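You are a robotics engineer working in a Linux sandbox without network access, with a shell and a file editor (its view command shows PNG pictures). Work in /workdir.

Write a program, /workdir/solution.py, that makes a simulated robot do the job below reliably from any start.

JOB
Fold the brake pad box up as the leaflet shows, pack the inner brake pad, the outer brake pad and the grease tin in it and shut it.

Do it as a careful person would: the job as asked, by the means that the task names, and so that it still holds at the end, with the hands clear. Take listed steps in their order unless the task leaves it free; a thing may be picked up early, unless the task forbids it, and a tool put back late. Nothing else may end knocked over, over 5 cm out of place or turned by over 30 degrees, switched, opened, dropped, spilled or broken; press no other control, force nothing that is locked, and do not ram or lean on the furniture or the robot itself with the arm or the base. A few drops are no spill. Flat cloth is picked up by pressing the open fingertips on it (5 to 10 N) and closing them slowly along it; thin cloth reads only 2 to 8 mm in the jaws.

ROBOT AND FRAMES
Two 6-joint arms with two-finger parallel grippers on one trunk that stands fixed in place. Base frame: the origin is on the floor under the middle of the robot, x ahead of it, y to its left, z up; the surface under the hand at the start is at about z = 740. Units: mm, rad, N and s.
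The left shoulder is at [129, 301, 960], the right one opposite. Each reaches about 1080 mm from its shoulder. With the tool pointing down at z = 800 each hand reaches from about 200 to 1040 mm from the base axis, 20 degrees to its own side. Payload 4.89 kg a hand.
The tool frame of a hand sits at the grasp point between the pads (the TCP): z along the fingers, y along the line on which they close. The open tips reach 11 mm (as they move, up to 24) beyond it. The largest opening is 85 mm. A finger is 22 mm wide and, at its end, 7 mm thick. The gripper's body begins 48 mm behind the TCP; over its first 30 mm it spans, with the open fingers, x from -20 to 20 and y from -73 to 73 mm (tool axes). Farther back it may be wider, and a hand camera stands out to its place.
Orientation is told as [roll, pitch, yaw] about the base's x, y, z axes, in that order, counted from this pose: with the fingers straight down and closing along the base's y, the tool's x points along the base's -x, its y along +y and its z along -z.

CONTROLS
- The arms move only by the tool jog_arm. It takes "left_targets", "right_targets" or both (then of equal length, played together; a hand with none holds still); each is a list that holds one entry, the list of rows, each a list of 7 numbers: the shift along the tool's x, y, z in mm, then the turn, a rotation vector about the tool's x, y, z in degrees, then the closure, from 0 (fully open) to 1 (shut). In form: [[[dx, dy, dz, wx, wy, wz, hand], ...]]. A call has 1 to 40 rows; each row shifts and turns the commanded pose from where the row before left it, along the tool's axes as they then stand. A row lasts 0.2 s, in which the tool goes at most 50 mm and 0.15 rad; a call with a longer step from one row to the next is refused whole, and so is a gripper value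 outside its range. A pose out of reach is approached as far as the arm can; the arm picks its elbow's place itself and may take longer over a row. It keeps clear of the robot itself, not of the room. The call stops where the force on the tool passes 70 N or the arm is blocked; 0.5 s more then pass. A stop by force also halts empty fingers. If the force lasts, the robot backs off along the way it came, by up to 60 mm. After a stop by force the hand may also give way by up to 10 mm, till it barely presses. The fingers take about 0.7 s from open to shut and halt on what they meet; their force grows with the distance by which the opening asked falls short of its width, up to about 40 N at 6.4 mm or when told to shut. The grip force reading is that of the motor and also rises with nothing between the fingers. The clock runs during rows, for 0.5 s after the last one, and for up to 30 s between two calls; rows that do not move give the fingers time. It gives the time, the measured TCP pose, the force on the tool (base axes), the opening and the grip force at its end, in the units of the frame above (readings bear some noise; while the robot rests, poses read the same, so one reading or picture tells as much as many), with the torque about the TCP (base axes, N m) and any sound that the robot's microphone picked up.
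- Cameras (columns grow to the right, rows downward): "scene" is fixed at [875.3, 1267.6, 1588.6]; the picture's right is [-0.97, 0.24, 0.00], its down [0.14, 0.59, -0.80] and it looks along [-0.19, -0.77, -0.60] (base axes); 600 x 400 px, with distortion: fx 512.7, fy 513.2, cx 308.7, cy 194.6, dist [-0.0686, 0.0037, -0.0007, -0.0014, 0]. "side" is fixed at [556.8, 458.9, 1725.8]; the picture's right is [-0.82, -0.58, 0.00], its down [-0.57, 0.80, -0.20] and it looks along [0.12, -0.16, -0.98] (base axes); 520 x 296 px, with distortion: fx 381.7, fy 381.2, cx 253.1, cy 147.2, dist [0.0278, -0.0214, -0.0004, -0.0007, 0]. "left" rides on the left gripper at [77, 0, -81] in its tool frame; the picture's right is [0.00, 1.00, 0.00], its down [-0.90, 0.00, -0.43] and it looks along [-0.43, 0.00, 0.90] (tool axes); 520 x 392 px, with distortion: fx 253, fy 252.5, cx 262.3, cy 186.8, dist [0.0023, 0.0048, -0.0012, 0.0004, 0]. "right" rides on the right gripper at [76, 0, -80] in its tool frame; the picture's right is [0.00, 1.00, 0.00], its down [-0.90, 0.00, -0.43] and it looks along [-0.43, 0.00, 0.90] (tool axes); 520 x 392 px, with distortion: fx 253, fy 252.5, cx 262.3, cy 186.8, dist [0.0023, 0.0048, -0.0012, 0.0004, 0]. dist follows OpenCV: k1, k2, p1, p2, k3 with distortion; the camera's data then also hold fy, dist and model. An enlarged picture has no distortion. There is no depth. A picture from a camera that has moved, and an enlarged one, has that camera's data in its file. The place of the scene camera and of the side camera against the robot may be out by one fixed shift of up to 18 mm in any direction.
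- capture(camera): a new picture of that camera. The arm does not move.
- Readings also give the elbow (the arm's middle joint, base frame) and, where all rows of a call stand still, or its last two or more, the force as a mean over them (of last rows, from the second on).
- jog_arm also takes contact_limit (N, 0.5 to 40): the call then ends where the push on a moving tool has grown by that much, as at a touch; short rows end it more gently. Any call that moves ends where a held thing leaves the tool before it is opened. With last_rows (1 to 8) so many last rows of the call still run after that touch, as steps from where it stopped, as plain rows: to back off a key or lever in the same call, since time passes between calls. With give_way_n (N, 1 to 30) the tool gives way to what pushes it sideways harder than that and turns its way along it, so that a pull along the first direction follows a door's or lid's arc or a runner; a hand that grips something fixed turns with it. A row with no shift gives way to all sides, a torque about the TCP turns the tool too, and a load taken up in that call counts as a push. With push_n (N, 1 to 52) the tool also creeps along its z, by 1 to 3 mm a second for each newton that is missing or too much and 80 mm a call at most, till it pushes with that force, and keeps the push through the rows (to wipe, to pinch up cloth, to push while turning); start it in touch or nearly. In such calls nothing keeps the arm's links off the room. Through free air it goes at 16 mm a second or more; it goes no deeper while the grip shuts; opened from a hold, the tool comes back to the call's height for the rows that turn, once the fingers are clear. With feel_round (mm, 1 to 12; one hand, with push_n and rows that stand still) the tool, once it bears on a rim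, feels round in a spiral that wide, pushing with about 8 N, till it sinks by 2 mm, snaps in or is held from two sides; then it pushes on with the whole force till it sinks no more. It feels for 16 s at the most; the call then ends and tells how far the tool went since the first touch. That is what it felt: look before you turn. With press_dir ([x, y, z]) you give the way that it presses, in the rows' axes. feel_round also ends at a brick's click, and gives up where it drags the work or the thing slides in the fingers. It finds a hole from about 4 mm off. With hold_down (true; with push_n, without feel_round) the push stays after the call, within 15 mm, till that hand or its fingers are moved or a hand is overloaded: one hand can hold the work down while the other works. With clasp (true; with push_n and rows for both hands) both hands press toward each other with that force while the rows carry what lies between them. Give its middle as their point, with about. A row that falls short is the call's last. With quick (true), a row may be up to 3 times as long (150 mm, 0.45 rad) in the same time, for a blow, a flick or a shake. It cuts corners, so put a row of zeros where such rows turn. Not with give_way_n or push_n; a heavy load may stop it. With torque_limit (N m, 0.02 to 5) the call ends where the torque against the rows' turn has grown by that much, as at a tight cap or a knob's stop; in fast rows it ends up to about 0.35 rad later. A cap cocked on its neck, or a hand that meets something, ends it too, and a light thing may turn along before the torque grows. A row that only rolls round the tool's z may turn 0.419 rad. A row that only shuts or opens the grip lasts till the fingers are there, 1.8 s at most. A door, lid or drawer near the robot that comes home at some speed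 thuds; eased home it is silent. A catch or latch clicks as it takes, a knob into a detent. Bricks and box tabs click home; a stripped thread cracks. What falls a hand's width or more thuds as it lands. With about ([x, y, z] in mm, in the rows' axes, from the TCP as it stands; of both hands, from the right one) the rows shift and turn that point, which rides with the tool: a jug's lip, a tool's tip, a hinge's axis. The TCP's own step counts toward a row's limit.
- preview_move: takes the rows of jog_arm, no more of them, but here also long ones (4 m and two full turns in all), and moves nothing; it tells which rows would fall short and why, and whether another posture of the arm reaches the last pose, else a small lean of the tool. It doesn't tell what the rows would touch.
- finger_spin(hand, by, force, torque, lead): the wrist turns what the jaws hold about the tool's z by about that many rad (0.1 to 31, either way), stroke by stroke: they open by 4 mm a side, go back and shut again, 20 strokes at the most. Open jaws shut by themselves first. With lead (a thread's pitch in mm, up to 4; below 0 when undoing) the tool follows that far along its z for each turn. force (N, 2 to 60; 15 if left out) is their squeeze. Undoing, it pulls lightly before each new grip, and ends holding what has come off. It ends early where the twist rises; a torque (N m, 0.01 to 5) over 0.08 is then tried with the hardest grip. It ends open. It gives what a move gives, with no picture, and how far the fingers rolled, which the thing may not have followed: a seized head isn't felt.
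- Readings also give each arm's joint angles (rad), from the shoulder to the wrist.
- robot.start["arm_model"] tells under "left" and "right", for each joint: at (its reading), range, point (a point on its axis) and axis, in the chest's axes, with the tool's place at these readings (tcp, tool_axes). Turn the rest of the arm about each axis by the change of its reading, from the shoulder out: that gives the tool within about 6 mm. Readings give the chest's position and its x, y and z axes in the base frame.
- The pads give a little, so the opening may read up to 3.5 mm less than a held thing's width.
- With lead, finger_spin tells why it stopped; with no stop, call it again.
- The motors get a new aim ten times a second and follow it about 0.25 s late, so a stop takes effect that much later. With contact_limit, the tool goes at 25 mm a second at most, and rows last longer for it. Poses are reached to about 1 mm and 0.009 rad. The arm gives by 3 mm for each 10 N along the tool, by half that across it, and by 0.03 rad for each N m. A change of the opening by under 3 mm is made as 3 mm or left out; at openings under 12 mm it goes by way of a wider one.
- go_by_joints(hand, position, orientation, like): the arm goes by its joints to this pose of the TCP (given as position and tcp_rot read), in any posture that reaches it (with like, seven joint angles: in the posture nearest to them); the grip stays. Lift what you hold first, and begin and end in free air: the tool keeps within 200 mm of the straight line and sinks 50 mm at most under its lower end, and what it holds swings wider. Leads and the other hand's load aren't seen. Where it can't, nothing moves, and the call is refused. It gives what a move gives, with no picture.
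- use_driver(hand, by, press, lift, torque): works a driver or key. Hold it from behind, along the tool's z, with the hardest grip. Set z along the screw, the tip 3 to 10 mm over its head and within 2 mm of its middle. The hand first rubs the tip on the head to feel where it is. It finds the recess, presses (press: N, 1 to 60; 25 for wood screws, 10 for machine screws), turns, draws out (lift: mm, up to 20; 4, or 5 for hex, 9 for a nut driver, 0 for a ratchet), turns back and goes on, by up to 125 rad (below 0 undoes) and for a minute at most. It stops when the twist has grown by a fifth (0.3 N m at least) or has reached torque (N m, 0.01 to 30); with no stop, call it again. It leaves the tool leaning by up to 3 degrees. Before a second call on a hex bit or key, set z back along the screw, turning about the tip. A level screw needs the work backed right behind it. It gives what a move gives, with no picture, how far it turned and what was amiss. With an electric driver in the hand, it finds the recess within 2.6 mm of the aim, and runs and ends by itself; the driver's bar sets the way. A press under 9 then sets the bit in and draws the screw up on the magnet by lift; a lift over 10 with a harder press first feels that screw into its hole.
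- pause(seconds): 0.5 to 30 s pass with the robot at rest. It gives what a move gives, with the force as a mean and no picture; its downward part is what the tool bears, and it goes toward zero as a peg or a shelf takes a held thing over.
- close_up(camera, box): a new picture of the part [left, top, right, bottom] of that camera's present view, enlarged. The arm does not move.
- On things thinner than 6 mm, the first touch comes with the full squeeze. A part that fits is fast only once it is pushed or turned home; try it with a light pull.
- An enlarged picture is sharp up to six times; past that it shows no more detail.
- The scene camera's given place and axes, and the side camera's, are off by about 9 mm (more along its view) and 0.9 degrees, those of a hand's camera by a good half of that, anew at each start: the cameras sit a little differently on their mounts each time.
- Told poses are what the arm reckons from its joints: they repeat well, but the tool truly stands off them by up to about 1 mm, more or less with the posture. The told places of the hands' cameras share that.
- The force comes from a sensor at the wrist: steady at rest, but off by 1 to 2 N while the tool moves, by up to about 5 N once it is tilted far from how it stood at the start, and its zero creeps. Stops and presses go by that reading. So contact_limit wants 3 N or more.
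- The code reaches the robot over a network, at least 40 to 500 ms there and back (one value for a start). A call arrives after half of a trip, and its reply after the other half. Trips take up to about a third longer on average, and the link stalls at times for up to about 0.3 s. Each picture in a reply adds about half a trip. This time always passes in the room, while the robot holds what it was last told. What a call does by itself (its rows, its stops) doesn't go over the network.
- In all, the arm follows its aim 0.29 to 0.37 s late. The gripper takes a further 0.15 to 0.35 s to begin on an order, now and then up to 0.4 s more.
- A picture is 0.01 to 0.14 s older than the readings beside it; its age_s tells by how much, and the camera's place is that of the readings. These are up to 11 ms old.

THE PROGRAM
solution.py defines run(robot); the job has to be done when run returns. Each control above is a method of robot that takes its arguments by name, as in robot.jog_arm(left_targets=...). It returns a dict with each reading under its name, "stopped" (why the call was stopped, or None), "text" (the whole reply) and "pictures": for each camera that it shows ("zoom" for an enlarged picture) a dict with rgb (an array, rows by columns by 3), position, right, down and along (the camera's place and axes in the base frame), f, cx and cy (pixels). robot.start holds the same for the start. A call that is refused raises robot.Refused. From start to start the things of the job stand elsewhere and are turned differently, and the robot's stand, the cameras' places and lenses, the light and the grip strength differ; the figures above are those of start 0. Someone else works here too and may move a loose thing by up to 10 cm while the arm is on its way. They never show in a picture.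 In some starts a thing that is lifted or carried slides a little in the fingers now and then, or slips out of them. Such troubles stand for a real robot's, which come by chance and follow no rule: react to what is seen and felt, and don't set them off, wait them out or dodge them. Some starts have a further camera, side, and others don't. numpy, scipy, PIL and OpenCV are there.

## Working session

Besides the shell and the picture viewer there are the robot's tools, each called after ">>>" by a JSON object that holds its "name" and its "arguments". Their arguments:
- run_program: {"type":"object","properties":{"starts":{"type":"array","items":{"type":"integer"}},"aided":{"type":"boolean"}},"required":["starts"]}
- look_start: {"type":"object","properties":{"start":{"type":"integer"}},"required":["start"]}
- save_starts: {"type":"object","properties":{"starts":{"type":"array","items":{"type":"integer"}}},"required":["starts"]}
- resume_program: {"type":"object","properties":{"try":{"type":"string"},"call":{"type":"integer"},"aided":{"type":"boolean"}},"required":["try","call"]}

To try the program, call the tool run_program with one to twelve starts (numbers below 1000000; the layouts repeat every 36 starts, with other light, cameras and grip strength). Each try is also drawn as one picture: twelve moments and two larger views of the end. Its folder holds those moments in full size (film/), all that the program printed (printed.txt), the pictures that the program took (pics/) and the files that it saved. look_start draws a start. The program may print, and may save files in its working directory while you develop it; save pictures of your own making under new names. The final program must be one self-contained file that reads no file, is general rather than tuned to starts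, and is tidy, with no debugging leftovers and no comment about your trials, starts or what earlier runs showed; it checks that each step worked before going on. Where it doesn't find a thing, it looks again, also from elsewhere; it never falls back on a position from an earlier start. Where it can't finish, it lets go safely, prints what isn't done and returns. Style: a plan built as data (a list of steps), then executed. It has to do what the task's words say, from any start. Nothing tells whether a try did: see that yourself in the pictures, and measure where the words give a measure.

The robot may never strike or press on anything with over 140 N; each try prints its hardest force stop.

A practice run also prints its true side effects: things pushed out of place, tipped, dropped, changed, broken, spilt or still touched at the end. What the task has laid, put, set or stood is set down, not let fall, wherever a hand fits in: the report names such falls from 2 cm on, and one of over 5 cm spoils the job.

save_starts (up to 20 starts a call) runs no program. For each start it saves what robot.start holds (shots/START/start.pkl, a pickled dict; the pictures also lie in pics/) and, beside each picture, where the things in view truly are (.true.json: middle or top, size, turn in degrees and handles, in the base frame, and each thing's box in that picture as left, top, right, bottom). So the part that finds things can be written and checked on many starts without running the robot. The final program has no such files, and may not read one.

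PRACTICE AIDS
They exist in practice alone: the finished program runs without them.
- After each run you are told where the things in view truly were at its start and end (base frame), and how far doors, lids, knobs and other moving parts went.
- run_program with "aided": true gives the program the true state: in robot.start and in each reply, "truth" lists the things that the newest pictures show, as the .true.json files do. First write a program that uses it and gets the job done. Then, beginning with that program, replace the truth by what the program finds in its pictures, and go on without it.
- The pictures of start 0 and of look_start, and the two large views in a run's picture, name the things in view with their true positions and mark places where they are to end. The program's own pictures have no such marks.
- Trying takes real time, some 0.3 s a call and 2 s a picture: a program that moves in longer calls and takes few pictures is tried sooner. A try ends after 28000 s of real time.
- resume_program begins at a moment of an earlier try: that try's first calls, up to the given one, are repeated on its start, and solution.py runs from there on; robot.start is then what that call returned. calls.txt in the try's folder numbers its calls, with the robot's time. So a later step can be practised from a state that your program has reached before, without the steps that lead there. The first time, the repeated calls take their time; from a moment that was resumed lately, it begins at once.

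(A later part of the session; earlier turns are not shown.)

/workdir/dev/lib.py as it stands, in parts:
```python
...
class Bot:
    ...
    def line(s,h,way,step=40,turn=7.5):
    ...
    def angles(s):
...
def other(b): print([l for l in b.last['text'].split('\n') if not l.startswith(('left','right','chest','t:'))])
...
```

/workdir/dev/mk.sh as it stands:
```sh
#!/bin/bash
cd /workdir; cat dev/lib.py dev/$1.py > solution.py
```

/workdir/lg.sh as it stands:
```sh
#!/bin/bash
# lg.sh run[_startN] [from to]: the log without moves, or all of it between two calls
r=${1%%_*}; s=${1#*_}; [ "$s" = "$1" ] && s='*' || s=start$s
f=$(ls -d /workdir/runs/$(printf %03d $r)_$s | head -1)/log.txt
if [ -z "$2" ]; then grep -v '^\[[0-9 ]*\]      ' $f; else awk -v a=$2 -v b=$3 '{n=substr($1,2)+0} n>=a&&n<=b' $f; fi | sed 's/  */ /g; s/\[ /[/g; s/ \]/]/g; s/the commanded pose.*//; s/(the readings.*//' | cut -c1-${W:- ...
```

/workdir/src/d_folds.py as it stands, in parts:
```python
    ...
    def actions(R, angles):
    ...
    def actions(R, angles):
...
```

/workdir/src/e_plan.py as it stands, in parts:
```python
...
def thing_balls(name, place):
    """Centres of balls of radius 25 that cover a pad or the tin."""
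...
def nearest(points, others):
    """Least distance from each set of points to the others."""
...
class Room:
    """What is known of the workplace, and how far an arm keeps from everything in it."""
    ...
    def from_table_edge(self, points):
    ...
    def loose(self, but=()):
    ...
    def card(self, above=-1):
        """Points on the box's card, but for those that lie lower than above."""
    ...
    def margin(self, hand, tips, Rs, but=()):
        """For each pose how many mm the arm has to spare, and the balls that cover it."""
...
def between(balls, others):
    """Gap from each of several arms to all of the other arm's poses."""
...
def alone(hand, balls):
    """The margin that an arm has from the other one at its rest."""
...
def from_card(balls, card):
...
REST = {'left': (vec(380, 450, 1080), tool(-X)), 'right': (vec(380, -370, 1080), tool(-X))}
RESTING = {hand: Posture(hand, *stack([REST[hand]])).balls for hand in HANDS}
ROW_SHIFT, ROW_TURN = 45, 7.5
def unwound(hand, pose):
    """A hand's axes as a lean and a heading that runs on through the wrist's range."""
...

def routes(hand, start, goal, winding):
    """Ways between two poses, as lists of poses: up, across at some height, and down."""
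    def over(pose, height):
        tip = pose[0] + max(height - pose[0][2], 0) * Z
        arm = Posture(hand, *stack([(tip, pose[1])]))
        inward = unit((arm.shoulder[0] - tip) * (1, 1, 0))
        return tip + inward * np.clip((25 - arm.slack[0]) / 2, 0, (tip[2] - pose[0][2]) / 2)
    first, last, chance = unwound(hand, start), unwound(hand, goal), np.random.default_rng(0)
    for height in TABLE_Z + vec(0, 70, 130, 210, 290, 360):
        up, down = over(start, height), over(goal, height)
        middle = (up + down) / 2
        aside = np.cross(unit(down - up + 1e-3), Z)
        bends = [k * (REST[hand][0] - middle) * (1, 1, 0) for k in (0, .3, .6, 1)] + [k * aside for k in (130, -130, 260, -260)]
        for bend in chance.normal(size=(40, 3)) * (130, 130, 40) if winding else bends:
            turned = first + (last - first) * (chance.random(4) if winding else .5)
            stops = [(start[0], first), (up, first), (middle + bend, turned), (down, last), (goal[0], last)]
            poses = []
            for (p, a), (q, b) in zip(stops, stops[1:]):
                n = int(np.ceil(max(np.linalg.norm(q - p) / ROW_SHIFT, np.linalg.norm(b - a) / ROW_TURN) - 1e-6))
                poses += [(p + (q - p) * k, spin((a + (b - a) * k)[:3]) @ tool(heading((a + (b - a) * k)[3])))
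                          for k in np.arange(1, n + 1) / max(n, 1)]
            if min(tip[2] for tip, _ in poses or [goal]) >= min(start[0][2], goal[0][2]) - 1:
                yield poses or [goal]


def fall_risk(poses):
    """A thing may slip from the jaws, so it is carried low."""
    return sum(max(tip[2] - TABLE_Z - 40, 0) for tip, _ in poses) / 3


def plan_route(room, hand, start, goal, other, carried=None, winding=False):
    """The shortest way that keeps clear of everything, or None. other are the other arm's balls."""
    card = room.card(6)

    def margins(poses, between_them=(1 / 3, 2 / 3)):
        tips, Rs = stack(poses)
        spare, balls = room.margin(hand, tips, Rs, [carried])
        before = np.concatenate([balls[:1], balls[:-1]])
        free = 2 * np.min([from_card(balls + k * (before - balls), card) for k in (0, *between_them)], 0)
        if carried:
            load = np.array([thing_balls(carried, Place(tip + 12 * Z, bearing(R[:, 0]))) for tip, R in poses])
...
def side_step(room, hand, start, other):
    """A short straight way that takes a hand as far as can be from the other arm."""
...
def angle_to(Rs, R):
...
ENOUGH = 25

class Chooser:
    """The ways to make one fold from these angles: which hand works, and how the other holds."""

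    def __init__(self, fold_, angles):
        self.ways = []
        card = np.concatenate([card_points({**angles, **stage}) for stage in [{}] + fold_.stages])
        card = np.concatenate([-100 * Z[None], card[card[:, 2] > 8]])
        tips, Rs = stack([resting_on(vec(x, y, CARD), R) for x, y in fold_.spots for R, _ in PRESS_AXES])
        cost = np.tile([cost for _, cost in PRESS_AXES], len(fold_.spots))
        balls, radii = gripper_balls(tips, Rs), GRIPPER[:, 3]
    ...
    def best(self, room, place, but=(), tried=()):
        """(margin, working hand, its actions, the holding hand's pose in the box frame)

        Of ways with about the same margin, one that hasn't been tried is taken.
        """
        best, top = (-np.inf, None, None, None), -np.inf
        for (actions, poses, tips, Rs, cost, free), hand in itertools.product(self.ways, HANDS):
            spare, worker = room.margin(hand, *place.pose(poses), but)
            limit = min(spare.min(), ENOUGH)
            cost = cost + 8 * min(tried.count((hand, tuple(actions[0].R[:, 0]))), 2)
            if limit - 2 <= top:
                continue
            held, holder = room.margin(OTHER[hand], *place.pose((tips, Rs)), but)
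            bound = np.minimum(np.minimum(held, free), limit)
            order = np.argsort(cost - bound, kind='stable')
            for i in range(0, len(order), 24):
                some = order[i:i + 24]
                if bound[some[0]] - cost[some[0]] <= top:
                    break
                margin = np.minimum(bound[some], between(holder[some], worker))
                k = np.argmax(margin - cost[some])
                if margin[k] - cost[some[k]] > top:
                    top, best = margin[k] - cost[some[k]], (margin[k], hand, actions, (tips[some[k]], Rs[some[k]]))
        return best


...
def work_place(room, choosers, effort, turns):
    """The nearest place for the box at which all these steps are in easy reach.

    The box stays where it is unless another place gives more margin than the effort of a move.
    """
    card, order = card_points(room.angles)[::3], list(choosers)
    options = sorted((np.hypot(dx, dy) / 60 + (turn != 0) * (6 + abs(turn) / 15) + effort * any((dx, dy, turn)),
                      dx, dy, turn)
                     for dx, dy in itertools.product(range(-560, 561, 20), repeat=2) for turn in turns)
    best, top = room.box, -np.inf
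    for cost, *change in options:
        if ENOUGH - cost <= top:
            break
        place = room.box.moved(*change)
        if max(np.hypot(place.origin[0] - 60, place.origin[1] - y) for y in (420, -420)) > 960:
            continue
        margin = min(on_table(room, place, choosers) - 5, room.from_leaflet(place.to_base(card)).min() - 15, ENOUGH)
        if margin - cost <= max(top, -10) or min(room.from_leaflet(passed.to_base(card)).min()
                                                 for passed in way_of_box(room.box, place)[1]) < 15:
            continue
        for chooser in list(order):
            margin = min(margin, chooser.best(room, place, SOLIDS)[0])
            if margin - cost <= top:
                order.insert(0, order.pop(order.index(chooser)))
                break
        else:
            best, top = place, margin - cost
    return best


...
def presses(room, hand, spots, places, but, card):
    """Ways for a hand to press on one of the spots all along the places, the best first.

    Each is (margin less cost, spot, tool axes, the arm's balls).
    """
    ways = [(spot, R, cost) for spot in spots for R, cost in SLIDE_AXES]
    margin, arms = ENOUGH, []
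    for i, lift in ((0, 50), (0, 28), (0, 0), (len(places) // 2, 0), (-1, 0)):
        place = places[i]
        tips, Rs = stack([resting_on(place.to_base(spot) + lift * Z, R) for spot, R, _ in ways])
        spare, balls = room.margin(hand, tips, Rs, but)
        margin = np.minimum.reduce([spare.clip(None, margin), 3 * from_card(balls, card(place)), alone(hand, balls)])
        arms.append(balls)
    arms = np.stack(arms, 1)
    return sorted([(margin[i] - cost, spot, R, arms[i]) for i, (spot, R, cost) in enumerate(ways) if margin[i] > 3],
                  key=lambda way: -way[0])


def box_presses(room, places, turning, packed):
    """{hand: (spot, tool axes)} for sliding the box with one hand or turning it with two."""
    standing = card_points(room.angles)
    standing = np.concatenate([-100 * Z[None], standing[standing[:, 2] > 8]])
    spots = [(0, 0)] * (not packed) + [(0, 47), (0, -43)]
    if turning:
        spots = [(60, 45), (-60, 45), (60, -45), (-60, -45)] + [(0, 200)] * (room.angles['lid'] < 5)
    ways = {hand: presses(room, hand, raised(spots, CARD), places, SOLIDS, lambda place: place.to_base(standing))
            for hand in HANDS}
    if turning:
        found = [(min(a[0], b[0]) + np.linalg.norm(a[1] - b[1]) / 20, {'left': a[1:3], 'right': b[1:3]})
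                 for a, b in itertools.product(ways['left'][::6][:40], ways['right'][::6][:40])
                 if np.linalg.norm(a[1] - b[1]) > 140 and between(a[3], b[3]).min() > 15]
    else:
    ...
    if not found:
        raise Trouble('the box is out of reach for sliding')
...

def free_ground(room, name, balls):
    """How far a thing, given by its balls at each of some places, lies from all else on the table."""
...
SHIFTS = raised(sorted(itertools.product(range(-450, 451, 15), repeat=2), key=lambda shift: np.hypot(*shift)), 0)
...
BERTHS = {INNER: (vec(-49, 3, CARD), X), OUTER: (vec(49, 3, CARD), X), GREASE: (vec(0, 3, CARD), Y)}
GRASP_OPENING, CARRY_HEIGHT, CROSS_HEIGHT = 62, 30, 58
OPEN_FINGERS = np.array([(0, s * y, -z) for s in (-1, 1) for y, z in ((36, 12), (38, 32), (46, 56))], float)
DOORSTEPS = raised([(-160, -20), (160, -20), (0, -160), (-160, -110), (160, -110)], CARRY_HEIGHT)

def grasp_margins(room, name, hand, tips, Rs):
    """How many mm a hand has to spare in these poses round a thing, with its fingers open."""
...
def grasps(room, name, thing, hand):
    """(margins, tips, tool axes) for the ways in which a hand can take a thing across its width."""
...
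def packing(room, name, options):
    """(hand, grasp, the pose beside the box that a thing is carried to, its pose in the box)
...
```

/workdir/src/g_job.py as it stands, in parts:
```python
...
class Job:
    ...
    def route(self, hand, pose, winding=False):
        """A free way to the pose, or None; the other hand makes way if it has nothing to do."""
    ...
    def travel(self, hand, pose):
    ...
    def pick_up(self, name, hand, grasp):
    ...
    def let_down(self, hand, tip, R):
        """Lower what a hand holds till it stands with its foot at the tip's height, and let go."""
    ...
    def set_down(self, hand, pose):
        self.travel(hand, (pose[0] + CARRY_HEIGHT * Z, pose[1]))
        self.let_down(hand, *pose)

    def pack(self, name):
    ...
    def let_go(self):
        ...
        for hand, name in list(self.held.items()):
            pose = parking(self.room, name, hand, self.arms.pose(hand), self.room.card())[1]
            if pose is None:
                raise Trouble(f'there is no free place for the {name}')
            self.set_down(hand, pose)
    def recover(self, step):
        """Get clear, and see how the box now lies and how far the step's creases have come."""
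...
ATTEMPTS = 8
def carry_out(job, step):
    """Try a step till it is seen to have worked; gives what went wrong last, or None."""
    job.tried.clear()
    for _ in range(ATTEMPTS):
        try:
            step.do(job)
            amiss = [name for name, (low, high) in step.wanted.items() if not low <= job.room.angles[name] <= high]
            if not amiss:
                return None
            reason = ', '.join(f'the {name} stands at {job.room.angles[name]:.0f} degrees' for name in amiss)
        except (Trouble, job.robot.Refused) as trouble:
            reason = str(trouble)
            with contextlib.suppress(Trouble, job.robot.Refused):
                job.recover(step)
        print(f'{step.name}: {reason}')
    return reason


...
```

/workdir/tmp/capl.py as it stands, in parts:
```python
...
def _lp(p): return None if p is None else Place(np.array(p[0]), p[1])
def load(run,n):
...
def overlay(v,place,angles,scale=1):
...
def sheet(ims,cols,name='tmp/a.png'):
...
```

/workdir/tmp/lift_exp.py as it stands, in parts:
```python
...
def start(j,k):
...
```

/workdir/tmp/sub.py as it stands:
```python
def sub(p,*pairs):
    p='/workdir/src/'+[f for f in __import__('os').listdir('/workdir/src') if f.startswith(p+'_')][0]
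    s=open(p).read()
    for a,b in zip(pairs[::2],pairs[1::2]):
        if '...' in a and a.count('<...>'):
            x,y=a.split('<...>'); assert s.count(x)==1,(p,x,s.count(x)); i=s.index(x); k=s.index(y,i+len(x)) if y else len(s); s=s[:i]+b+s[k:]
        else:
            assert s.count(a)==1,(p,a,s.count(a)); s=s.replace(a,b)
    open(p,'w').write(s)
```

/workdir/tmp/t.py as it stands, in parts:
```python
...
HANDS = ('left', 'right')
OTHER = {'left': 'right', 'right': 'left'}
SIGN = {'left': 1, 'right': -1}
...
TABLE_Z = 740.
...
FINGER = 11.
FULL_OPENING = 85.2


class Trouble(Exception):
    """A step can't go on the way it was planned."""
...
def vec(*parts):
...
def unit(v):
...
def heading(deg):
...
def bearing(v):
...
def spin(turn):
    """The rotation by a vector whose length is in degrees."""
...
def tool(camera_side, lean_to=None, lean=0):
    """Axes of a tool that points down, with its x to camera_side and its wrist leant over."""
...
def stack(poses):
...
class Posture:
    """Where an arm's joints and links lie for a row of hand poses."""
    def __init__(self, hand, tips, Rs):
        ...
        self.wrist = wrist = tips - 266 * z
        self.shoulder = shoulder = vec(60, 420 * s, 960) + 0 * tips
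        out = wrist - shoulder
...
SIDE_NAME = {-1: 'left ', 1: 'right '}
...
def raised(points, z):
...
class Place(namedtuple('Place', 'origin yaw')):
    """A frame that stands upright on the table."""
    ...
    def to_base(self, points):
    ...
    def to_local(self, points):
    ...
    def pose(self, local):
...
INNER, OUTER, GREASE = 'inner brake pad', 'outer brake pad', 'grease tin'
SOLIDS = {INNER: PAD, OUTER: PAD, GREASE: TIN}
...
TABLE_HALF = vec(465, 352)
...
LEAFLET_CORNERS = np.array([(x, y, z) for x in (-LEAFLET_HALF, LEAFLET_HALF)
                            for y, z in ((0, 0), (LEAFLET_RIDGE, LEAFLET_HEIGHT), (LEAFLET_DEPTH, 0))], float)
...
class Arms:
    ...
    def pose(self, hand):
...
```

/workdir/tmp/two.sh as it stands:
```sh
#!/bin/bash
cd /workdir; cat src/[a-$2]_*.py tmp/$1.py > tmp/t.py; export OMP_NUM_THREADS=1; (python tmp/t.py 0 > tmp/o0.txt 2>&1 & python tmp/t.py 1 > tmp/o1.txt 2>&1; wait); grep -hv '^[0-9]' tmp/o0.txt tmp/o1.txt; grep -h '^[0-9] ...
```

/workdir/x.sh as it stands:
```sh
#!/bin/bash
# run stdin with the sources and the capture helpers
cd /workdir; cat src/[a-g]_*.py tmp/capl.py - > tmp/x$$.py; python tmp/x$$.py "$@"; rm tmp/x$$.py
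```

```bash
cd /workdir; W=200 ./lg.sh 76_35 | awk '{n=substr($1,2)+0} n>=365&&n<=396'; ./x.sh <<'EOF'
ims=[]
for f in sorted(glob.glob('runs/076_start35/cap3[6-9]*.pkl')+glob.glob('runs/076_start35/cap4[0-2]*.pkl')):
    n=int(f[-7:-4]); d=load('76_35',n); t=d['truth']
    print(n,d['camera'],d['tbox'].origin,d['tbox'].yaw,'brake pad box' in d['fresh'],{k:round(d['tang'][k]) for k in ('back wall','lid','flap')},{k[:2]:np.round(t[k]['centre'][:2]) for k in SOLIDS if k in d['fresh']})
    if n>=380: ims.append(overlay(d['view'],d['box'],d['angles']))
sheet(ims,3)
EOF
```

```text
[378 989] see share 1.00 moved 2.0 box [551.5 216.1] 306.8 err [-0.2 -1.7] -0.2 | fw=90/89 wt=90/87 iw=90/92 bw=31/32 lid=20/23 flap=59/51 ls=96/91? lfe=90/90? lbe=88/88? lw=100/96 rs=92/91 rfe=87/90 
[378 989] ===== 13 make sure of room for shutting
[378 989] ===== 14 pack the inner brake pad
[381 998] sight_thing [1013.8 371. 740.] 68.0 score 0.85 from [1014.8 372. 740.] 70.0
[382 998] label ('inner brake pad', np.float32(0.5660116))
[382 998] thing inner brake pad [1013.8 371. 740.] 68.0 err [0.8 0.] -2.0
[382 998] slide ['left'] 9 [1013.8 371.] 68 -> [953.8 371.] 68
[393 1021] sight_thing [953.8 370. 740.] 68.0 score 0.87 from [953.8 371. 740.] 70.0
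[394 1021] label ('inner brake pad', np.float32(0.55206317))
[394 1021] thing inner brake pad [953.8 370. 740.] 68.0 err [-0.2 -1.] 0.0
363 left [552. 216. 740.] -53.0 True {'back wall': 0, 'lid': 20, 'flap': 51} {'in': array([1013.,  371.]), 'ou': array([589., -80.]), 'gr': array([593.,  36.])}
378 right [553. 217. 740.] -53.0 True {'back wall': 32, 'lid': 23, 'flap': 51} {'in': array([1013.,  371.]), 'ou': array([589., -80.]), 'gr': array([593.,  36.])}
381 left [553. 217. 740.] -53.0 True {'back wall': 32, 'lid': 23, 'flap': 51} {'in': array([1013.,  371.]), 'ou': array([589., -80.]), 'gr': array([593.,  36.])}
393 left [553. 217. 740.] -53.0 True {'back wall': 32, 'lid': 23, 'flap': 51} {'in': array([954., 371.]), 'ou': array([589., -80.]), 'gr': array([593.,  36.])}
403 right [480. 119. 740.] -1.0 True {'back wall': 40, 'lid': 27, 'flap': 51} {'in': array([438., 331.]), 'ou': array([589., -80.]), 'gr': array([594.,  35.])}
407 left [478. 101. 740.] 0.0 True {'back wall': 36, 'lid': 23, 'flap': 51} {'in': array([901., 332.]), 'ou': array([589., -80.]), 'gr': array([594.,  35.])}
409 left [478. 101. 740.] 0.0 True {'back wall': 36, 'lid': 23, 'flap': 51} {'in': array([897., 317.]), 'ou': array([589., -80.]), 'gr': array([594.,  35.])}
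411 scene [478. 101. 740.] 0.0 True {'back wall': 32, 'lid': 23, 'flap': 51} {'in': array([380., 452.]), 'ou': array([589., -80.]), 'gr': array([594.,  35.])}
413 left [478. 101. 740.] 0.0 True {'back wall': 32, 'lid': 23, 'flap': 51} {'in': array([ 638., -131.]), 'ou': array([589., -80.]), 'gr': array([594.,  35.])}
416 side [478. 101. 740.] 0.0 True {'back wall': 32, 'lid': 23, 'flap': 51} {'in': array([379., 450.]), 'ou': array([589., -80.]), 'gr': array([594.,  35.])}
418 left [478. 101. 740.] 0.0 True {'back wall': 32, 'lid': 23, 'flap': 51} {'in': array([635., -43.]), 'ou': array([589., -80.]), 'gr': array([594.,  35.])}
428 right [478. 101. 740.] 0.0 True {'back wall': 32, 'lid': 23, 'flap': 51} {'in': array([ 634., -194.]), 'ou': array([589., -80.]), 'gr': array([594.,  35.])}
```

View /workdir/tmp/a.png

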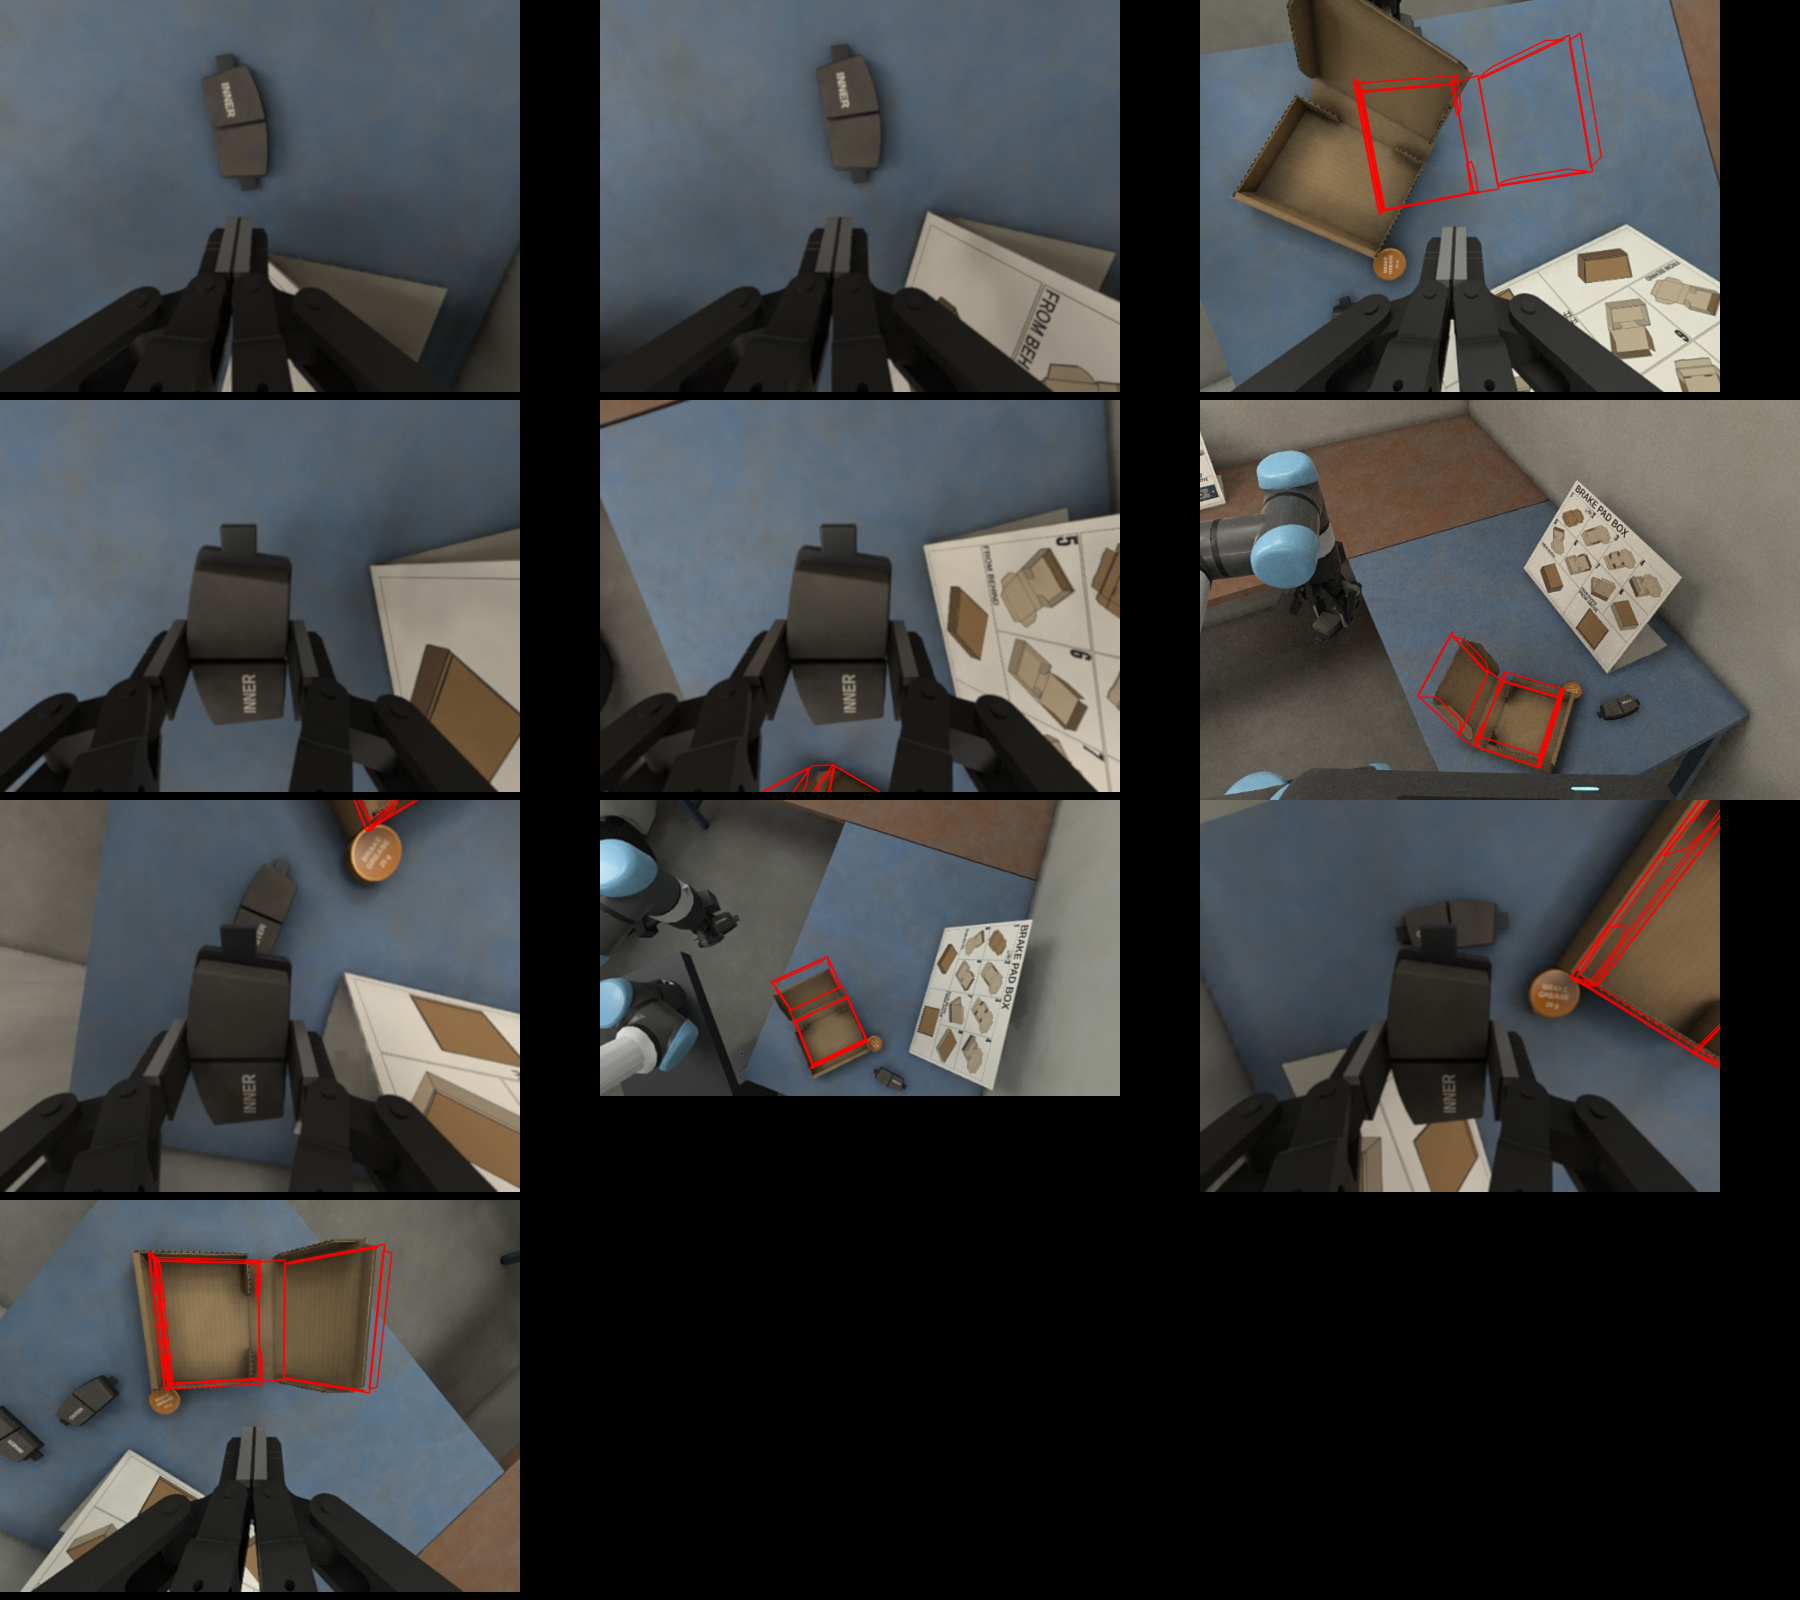

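```bash
cd /workdir; cat >> tmp/capl.py <<'EOF'
def room_of(st):
    r=Room(); r.box,r.table,r.leaflet=_lp(st['box']),_lp(st['table']),_lp(st['leaflet']); r.angles=st['angles']; r.things={k:_lp(v) for k,v in st['things'].items()}; return r
def plan_pic(r,poses=(),balls=None,scale=1.3):
    n=int(1170/scale); im=np.full((n,n,3),255,'u1'); px=lambda P:np.stack([(P[...,0]-150)/scale,n-(P[...,1]+500)/scale],-1).round().astype('i4')
    cv2.polylines(im,[px(r.table.to_base(raised(TABLE_HALF*np.array([(-1,-1),(1,-1),(1,1),(-1,1)]),0))),px(r.leaflet.to_base(LEAFLET_CORNERS[[0,2,5,3]]))],True,(255,0,0))
    for p in px(r.card()): cv2.circle(im,tuple(map(int,p)),1,(0,100,200))
    for p in px(r.loose()): cv2.circle(im,tuple(map(int,p)),int(23/scale),0)
    for t,R in poses:
        cv2.circle(im,tuple(map(int,px(t))),3,(0,0,255)); cv2.line(im,tuple(map(int,px(t))),tuple(map(int,px(t+77*R[:,0]))),(0,160,0))
    return im
EOF
./x.sh <<'EOF'
d=load('76_35',393); r=room_of(d['state']); name=INNER; r.things[name]=Place(vec(953.8,370,740),68.)
hand,g,step,berth=packing(r,name,{h:grasps(r,name,r.things[name],h) for h in HANDS})
s=(g[0]+30*Z,g[1]); goal=r.box.pose(step)
for w in (False,True):
    poses=plan_route(r,hand,s,goal,RESTING['right'][0],name,w); print(w,poses and len(poses))
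    if poses: break
tips,Rs=stack(poses); sp,balls=r.margin(hand,tips,Rs,[name]); card=r.card(6)
load_=np.array([thing_balls(name,Place(t+12*Z,bearing(R[:,0]))) for t,R in poses])
print(step[0]); print(np.c_[r.box.to_local(tips),sp,from_card(balls,card),nearest(load_,card)-25,r.from_table_edge(tips)].round()[8:])
sheet([plan_pic(r,poses)],1)
EOF
```

```text
False 30
[-160.  -20.   30.]
[[ -31.  326.   29.   78.   38.  107.  206.]
 [ -48.  316.   29.   78.   38.  102.  188.]
 [ -65.  306.   29.   78.   47.   96.  170.]
 [ -81.  297.   29.   78.   45.   92.  152.]
 [ -98.  287.   29.   78.   33.   92.  135.]
 [-114.  277.   29.   78.   24.   93.  117.]
 [-131.  267.   30.   78.   25.   90.   99.]
 [-133.  248.   30.   78.   21.   72.   95.]
 [-135.  229.   30.   78.   21.   55.   90.]
 [-137.  210.   30.   78.    7.   38.   86.]
 [-139.  191.   30.   78.    7.   22.   81.]
 [-141.  171.   30.   78.   10.    9.   77.]
 [-142.  152.   30.   78.   16.    3.   72.]
 [-144.  133.   30.   78.   16.    8.   68.]
 [-146.  114.   30.   78.   17.   16.   63.]
 [-148.   95.   30.   78.   18.   15.   59.]
 [-150.   76.   30.   78.   28.   20.   54.]
 [-152.   57.   30.   78.   42.   25.   50.]
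 [-154.   37.   30.   78.   48.   30.   45.]
 [-156.   18.   30.   78.   49.   36.   41.]
 [-158.   -1.   30.   78.   50.   42.   36.]
 [-160.  -20.   30.   78.   52.   46.   32.]]
```

View /workdir/tmp/a.png

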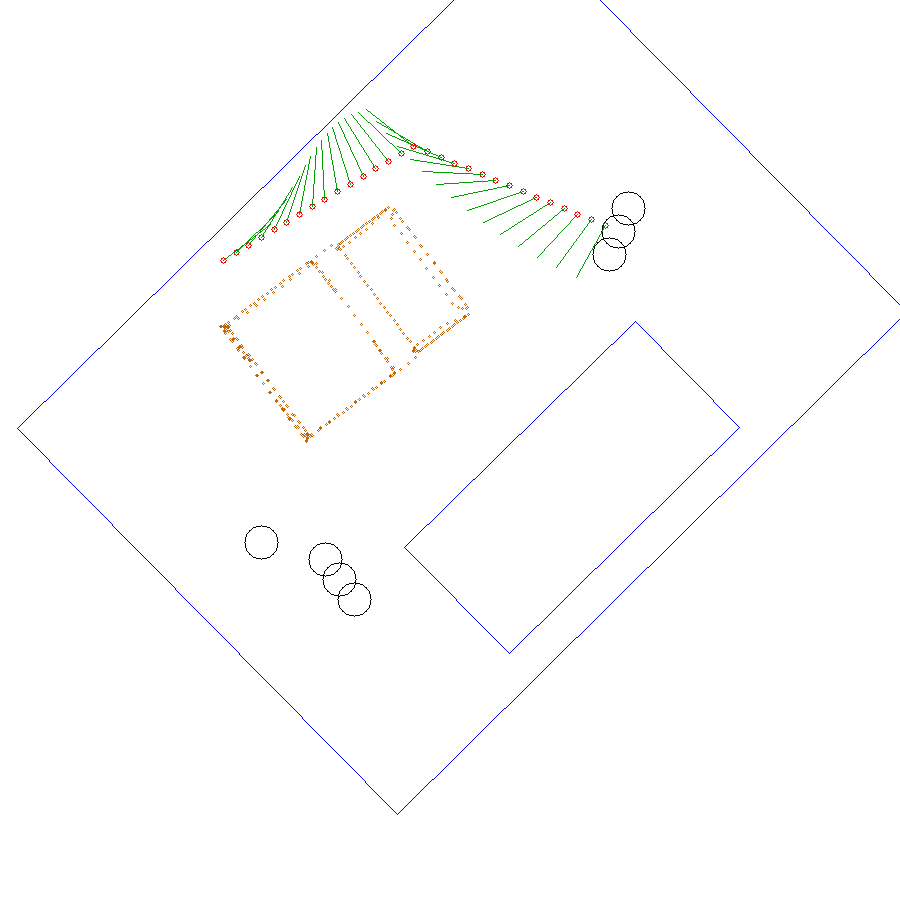

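```bash
cd /workdir/tmp; python - <<'EOF'
from sub import sub
sub('e',
"def routes(hand, start, goal, winding):<...>def side_step(", '''def routes(hand, start, goal, winding):
    """Ways between two poses, as lists of poses: up, across at some height, and down."""
    def over(pose, height):
        tip = pose[0] + max(height - pose[0][2], 0) * Z
        arm = Posture(hand, *stack([(tip, pose[1])]))
        inward = unit((arm.shoulder[0] - tip) * (1, 1, 0))
        return tip + inward * np.clip((25 - arm.slack[0]) / 2, 0, (tip[2] - pose[0][2]) / 2)
    first, last, chance = unwound(hand, start), unwound(hand, goal), np.random.default_rng(0)
    for height in (0, 70, 130, 210, 290, 360):
        up, down = over(start, TABLE_Z + height), over(goal, TABLE_Z + height)
        middle = (up + down) / 2
        aside = np.cross(unit(down - up + 1e-3), Z)
        bends = [(k * (REST[hand][0] - middle) * (1, 1, 0), .5) for k in (0, .3, .6, 1)]
        bends += [(k * aside, .5) for k in (130, -130, 260, -260)]
        bends += [(chance.normal(size=3) * (130, 130, min(height / 3, 40)), chance.random(4)) for _ in range(40 * winding)]
        for bend, share in bends:
            stops = [(start[0], first), (up, first), (middle + bend, first + (last - first) * share),
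                     (down, last), (goal[0], last)]
            poses = []
            for (p, a), (q, b) in zip(stops, stops[1:]):
                n = int(np.ceil(max(np.linalg.norm(q - p) / ROW_SHIFT, np.linalg.norm(b - a) / ROW_TURN) - 1e-6))
                poses += [(p + (q - p) * k, spin((a + (b - a) * k)[:3]) @ tool(heading((a + (b - a) * k)[3])))
                          for k in np.arange(1, n + 1) / max(n, 1)]
            if min(tip[2] for tip, _ in poses or [goal]) >= min(start[0][2], goal[0][2]) - 1:
                yield poses or [goal]


def fall_risk(poses):
    """A thing may slip from the jaws, so it is carried low."""
    return sum(max(tip[2] - TABLE_Z - 40, 0) for tip, _ in poses) / 3


def plan_route(room, hand, start, goal, other, carried=None, winding=False):
    """The shortest way that keeps clear of everything, or None. other are the other arm's balls."""
    card = room.card(6)

    def margins(poses, between_them=(1 / 3, 2 / 3)):
        tips, Rs = stack(poses)
        spare, balls = room.margin(hand, tips, Rs, [carried])
        before = np.concatenate([balls[:1], balls[:-1]])
        free = 2 * np.min([from_card(balls + k * (before - balls), card) for k in (0, *between_them)], 0)
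        if not carried:
            return np.array([spare, free, between(balls, other[None]) - 10])
        load = np.array([thing_balls(carried, Place(tip + 12 * Z, bearing(R[:, 0]))) for tip, R in poses])
        return np.array([spare, free - 36, between(balls, other[None]) - 10,
                         2 * nearest(load, card) - 70, room.from_table_edge(tips) - 25])

    def tightness(poses):
        """An end may lie closer to something than is wanted; the way has to get clear from there."""
        tips, spare = stack(poses)[0], margins(poses)
        away = np.linalg.norm(tips - tips[[0, -1], None], axis=-1)
        if (spare < np.minimum((ends[..., None] + away / 10).min(1), 2) - 2).any():
            return np.inf
        return (np.maximum(20 - spare.min(0), 0) ** 2).sum() / 40
    ends = margins([start, goal], ())
    if ends[2, 1] < -8:
        return None
    ways = [(len(poses) + (fall_risk(poses) if carried else 0), poses)
            for poses in routes(hand, start, goal, winding or bool(carried))]
    best = (np.inf, None)
    for effort, poses in sorted(ways, key=lambda way: way[0]):
        if effort < best[0]:
            best = min(best, (effort + tightness([start] + poses), poses), key=lambda way: way[0])
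    return best[1]


''',
"""            cost = cost + 8 * min(tried.count((hand, tuple(actions[0].R[:, 0]))), 2)
""", """            cost = (cost + 8 * min(tried.count((hand, tuple(actions[0].R[:, 0]))), 2)
                    + cramped(hand, place.to_base(actions[0].tip)))
""",
"""class Chooser:
""", '''def cramped(hand, tip):
    """A small price for working close to the shoulder, where the arm is at its stiffest."""
    return max(400 - np.linalg.norm((tip - SHOULDER[hand])[:2]), 0) / 12


class Chooser:
''',
"for y in (420, -420)) > 960:", "for y in (420, -420)) > 960:",
"max(np.hypot(place.origin[0] - 60, place.origin[1] - y) for y in (420, -420)) > 960", "max(np.linalg.norm((place.origin - shoulder)[:2]) for shoulder in SHOULDER.values()) > 960",
"""        margin = np.minimum.reduce([spare.clip(None, margin), 3 * from_card(balls, card(place)), alone(hand, balls)])
""", """        margin = np.minimum.reduce([spare.clip(None, margin), 3 * from_card(balls, card(place)), alone(hand, balls),
                                    room.from_table_edge(tips) - 10])
""",
"""        spots = [(60, 45), (-60, 45), (60, -45), (-60, -45)] + [(0, 200)] * (room.angles['lid'] < 5)
""", """        spots = [(s * x, e * y) for s in (-1, 1) for e in (-1, 1)
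                 for x, y in [(60, 45)] + [(112, 92)] * (room.angles[SIDE_NAME[s] + 'side'] < 5)]
        spots += [(0, 200)] * (room.angles['lid'] < 5)
""",
"def parking(room, name, hand, grasp, keep_off):<...>", '''def parkings(room, name, hand, grasp, keep_off):
    """(worth, pose) for setting down a thing held in this grasp, near by but off these points; the best first."""
    ways = []
    for turn in (0, -45, 45, -90, 90):
        place = Place(grasp[0] * (1, 1, 0) + TABLE_Z * Z, bearing(grasp[1][:, 0]) + turn)
        balls = thing_balls(name, place) + SHIFTS[:, None]
        free = np.minimum(free_ground(room, name, balls), nearest(balls, keep_off) - 10)
        shifts, free = SHIFTS[free > 15][::2], free[free > 15][::2]
        if len(shifts):
            tips, Rs = place.origin - Z + shifts, np.tile(tool(heading(place.yaw)), (len(shifts), 1, 1))
            margin = np.minimum(grasp_margins(room, name, hand, tips, Rs), free).clip(None, 1.6 * ENOUGH)
            worth, sector = margin - np.linalg.norm(shifts, axis=1) / 25 - abs(turn) / 30, bearing(shifts.T) // 60
            chosen = [np.argmax(np.where(sector == k, worth, -np.inf)) for k in np.unique(sector)]
            ways += [(worth[i], (tips[i], Rs[i])) for i in chosen if margin[i] > 0]
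    return sorted(ways, key=lambda way: -way[0])


def lifted(pose):
    return pose[0] + CARRY_HEIGHT * Z, pose[1]


def best_carry(room, name, ways):
    """The best of ways (worth, hand, grasp, where to, and more) to carry a thing, once their routes count too."""
    best = (-np.inf, None)
    for worth, hand, grasp, goal, *more in sorted(ways, key=lambda way: -way[0])[:16]:
        if worth > best[0]:
            poses = plan_route(room, hand, lifted(grasp), lifted(goal), RESTING[OTHER[hand]][0], name)
            if poses:
                best = max(best, (worth - fall_risk(poses) / 8, (hand, grasp, goal, *more)), key=lambda way: way[0])
    if best[1] is None:
        raise Trouble(f'no hand can carry the {name} to where it should go')
    return best[1]


def clearing(room, name, keep_off):
    """(hand, grasp, where to set it down) for taking a thing off these points."""
    return best_carry(room, name, [
        (worth + 2 * margin, hand, (tip, R), pose) for hand in HANDS
        for margin, tip, R in sorted(zip(*grasps(room, name, room.things[name], hand)), key=lambda way: -way[0])[:2]
        if margin > 0 for worth, pose in parkings(room, name, hand, (tip, R), keep_off)[:6]])


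def packing(room, name):
    """(hand, grasp, the pose beside the box that a thing is carried to, its pose in the box's frame)"""
    (berth, across), ways = BERTHS[name], []
    options = {hand: grasps(room, name, room.things[name], hand) for hand in HANDS}
    for (hand, (spare, tips, Rs)), side, step in itertools.product(options.items(), (-1, 1), DOORSTEPS):
        R = tool(side * np.cross(across, Z))
        poses = [room.box.pose((tip, R)) for tip in (step + CARRY_HEIGHT * Z, berth + CROSS_HEIGHT * Z, berth)]
        there, balls = room.margin(hand, *stack(poses), SOLIDS)
        margin = np.minimum(spare, min(there.min(), alone(hand, balls).min(), room.from_table_edge(poses[0][0]) - 5))
        worth = margin - angle_to(Rs, poses[0][1]) / 40 - np.linalg.norm(poses[0][0] - tips, axis=1) / 50
        ways += [(worth[i], hand, (tips[i], Rs[i]), room.box.pose((step, R)), (berth, R))
                 for i in np.argsort(-worth)[:3] if margin[i] > 0]
    return best_carry(room, name, ways)
''',
"(160, -110)], CARRY_HEIGHT)", "(160, -110)], 0)")
sub('a', "FULL_OPENING = 85.2\n", "FULL_OPENING = 85.2\nSHOULDER = {hand: np.array([60., 420 * SIGN[hand], 960]) for hand in HANDS}\n",
"vec(60, 420 * s, 960) + 0 * tips", "SHOULDER[hand] + 0 * tips")
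sub('g',
"""        self.travel(hand, (pose[0] + CARRY_HEIGHT * Z, pose[1]))
        self.let_down(hand, *pose)
""", """        self.travel(hand, lifted(pose))
        self.let_down(hand, *pose)
""",
"        way = packing(room<...>        crossing = ", """        hand, grasp, doorstep, berth = packing(room, name)
        self.pick_up(name, hand, grasp)
        self.travel(hand, lifted(doorstep))
        stops = [room.box.to_local(doorstep[0]) + 80 * Z, berth[0] + 80 * Z, berth[0]]
""",
"""            pose = parking(self.room, name, hand, self.arms.pose(hand), self.room.card())[1]
            if pose is None:
""", """            ways = parkings(self.room, name, hand, self.arms.pose(hand), self.room.card())
            pose = next((pose for _, pose in ways if self.route(hand, lifted(pose))), None)
            if pose is None:
""",
"    job.tried.clear()\n    for _ in range(ATTEMPTS):<...>        print(f'{step.name}", """    job.tried.clear()
    troubled = False
    for _ in range(ATTEMPTS):
        try:
            if troubled:
                job.recover(step)
            troubled = False
            step.do(job)
            amiss = [name for name, (low, high) in step.wanted.items() if not low <= job.room.angles[name] <= high]
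            if not amiss:
                return None
            reason = ', '.join(f'the {name} stands at {job.room.angles[name]:.0f} degrees' for name in amiss)
        except (Trouble, job.robot.Refused) as trouble:
            reason, troubled = str(trouble), True
""")
EOF
cd ..; ./mk.sh; tmp/two.sh dry g > tmp/dry.out 2>&1; cut -c1-250 tmp/dry.out
```

```text
0 o>l117 ^29/6 g>l225 ^29/6 boxl:175/0 boxlr:0/-18 at [623. 210.] 110 m11 ^30/6 ^30/6 ^30/4 | 964s 310c 47p cpu 43
1 o>l387 ^29/9 boxl:208/0 boxl:120/0 at [553. 215.] 128 m25 ^30/6 ^30/6 ^30/2 | 925s 292c 45p cpu 19
2 o>l279 ^29/7 g>l270 ^29/7 boxl:193/0 boxl:122/0 at [651. 124.] 106 m13 padl:105/0 ^30/8 ^30/4 ^30/4 | 1010s 316c 49p cpu 36
3 boxl:34/0 at [696.  14.] 339 m21 padl:95/0 ^70/26 padr:54/0 FAIL pack the outer brake pad: no hand can carry the outer brake pad to where it should go @['<lambda>', 'pack', 'packing', 'best_carry'] | 835s 237c 37p cpu 34
4 boxl:161/0 at [534.  21.] 353 m25 ^30/10 ^30/6 ^30/4 | 888s 272c 42p cpu 11
5 boxl:120/0 at [ 571. -111.] 95 m22 boxl:72/0 padr:121/0 ^30/7 ^30/8 tinr:30/0 ^30/2 | 967s 295c 47p cpu 16
6 boxl:192/0 at [497. -95.] 279 m24 padr:47/0 ^30/10 ^30/10 ^30/2 | 950s 280c 44p cpu 13
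7 o>l166 ^29/4 boxl:204/0 at [606. 165.] 132 m25 padl:105/0 ^30/8 ^30/10 ^30/2 | 938s 294c 46p cpu 19
8 g>l153 ^29/4 boxl:136/0 boxlr:0/54 at [523. 245.] 183 m18 ^30/6 ^30/9 ^77/12 | 935s 299c 45p cpu 41
9 o>r106 ^29/6 g>r108 ^29/3 boxl:107/0 boxlr:0/36 at [662. -59.] 117 m25 padr:87/0 ^30/8 ^30/2 ^30/14 | 1045s 321c 49p cpu 28
10 boxl:120/0 boxlr:0/18 at [625. -55.] 107 m25 ^30/4 ^30/8 ^30/4 | 957s 289c 43p cpu 14
11 o>l268 ^29/6 g>l240 ^29/6 boxl:208/0 boxl:129/0 at [586. 215.] 100 m11 ^30/11 ^30/10 ^30/4 | 975s 305c 47p cpu 32
12 o>l47 ^29/6 boxl:196/0 boxl:144/0 at [462. -86.] 266 m22 padr:75/0 ^30/12 ^30/4 ^30/9 | 1032s 305c 47p cpu 21
13 i>r135 ^29/6 o>r211 ^29/5 g>r223 ^29/12 boxl:208/0 boxl:129/0 at [ 575. -211.] 54 m25 ^30/11 ^30/3 ^30/5 | 999s 322c 49p cpu 21
14 o>r171 ^29/4 boxl:198/0 g>l67 ^29/2 boxl:48/0 at [655.  77.] 114 m25 padl:90/0 ^30/10 ^30/4 ^30/4 | 993s 314c 49p cpu 19
15 g>l75 ^29/2 boxl:54/0 boxlr:0/36 at [632. 291.] 175 m18 ^30/6 padl:45/0 ^30/9 ^30/13 | 950s 300c 47p cpu 31
16 o>l384 ^29/9 g>l318 ^29/8 padl:54/0 i>l34 ^29/6 boxl:208/0 boxl:120/0 at [537. 150.] 304 m24 ^30/11 ^30/12 ^30/5 | 1048s 330c 51p cpu 29
17 boxl:190/0 g>l95 ^29/3 boxl:99/0 at [587. 163.] 144 m25 padl:47/0 ^30/7 ^30/2 ^30/6 | 955s 301c 47p cpu 19
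18 boxl:204/0 at [569. 189.] 142 m21 ^30/6 ^30/12 ^30/2 | 883s 272c 42p cpu 12
19 boxl:187/0 at [581. 165.] 150 m20 padl:60/0 ^30/6 ^30/4 ^30/2 | 908s 281c 44p cpu 14
20 o>l215 ^29/5 g>l221 ^29/6 boxl:208/0 boxl:120/0 at [439.  99.] 282 m21 ^30/38 ^30/6 ^30/3 | 977s 304c 47p cpu 22
21 o>l354 ^29/8 g>l218 ^29/6 boxl:197/0 boxl:187/0 at [576. 151.] 340 m25 padl:45/0 ^30/38 ^30/12 ^30/6 | 1043s 317c 49p cpu 22
22 o>r229 ^29/6 boxl:175/0 at [ 602. -109.] 107 m25 ^30/10 ^30/10 ^30/6 | 948s 286c 44p cpu 14
23 boxlr:0/36 at [ 618. -121.] 121 m25 padr:225/0 ^30/5 ^30/5 ^30/2 | 951s 287c 44p cpu 15
24 o>l170 ^29/4 boxl:206/0 boxlr:0/18 at [602. 174.] 123 m25 padl:76/0 ^30/11 ^30/6 ^30/2 | 965s 307c 47p cpu 25
25 o>l197 ^29/5 g>l197 ^29/5 boxl:200/0 boxl:193/0 at [588. 150.] 332 m25 padl:30/0 ^30/10 ^30/9 ^30/4 | 980s 314c 49p cpu 18
26 g>l91 ^29/3 o>l256 ^29/7 boxl:154/0 at [661. 178.] 99 m10 boxlr:0/36 padl:75/0 ^30/12 ^30/5 ^30/8 | 994s 318c 49p cpu 25
27 g>r95 ^29/3 boxl:122/0 boxlr:0/36 at [659. -62.] 116 m25 padr:54/0 ^30/6 padr:45/0 ^30/4 ^30/8 | 1017s 316c 49p cpu 19
28 boxl:168/0 at [616. -71.] 106 m25 ^30/4 ^30/8 ^30/4 | 920s 274c 42p cpu 12
29 boxl:87/0 at [605. 174.] 124 m25 padl:142/0 ^30/6 ^30/9 ^30/2 | 906s 279c 44p cpu 14
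30 i>l309 ^29/8 g>l183 ^29/5 boxl:209/0 boxl:76/0 at [599. 197.] 119 m18 ^30/8 ^30/6 ^30/4 | 964s 308c 47p cpu 29
31 boxl:129/0 boxlr:0/18 at [ 611. -118.] 109 m25 boxl:24/0 ^30/7 ^30/8 ^30/4 | 960s 293c 44p cpu 15
32 o>l462 ^29/11 g>l450 ^29/11 padl:15/0 i>l47 ^29/12 boxl:202/0 boxl:192/0 boxl:54/0 at [623. 184.] 113 m14 ^30/6 ^30/20 ^30/8 | 1052s 338c 52p cpu 36
33 boxl:107/0 at [607. 189.] 125 m19 padl:120/0 ^30/9 ^30/6 ^30/2 | 897s 279c 44p cpu 17
34 g>l151 ^29/4 boxl:192/0 boxl:87/0 at [579. 136.] 162 m25 ^30/6 ^30/11 ^30/8 | 955s 295c 45p cpu 16
35 o>l91 ^29/3 g>l291 ^29/8 boxl:140/0 at [554. 186.] 308 m24 padl:60/0 ^30/12 ^30/12 ^30/4 | 955s 303c 48p cpu 19
```

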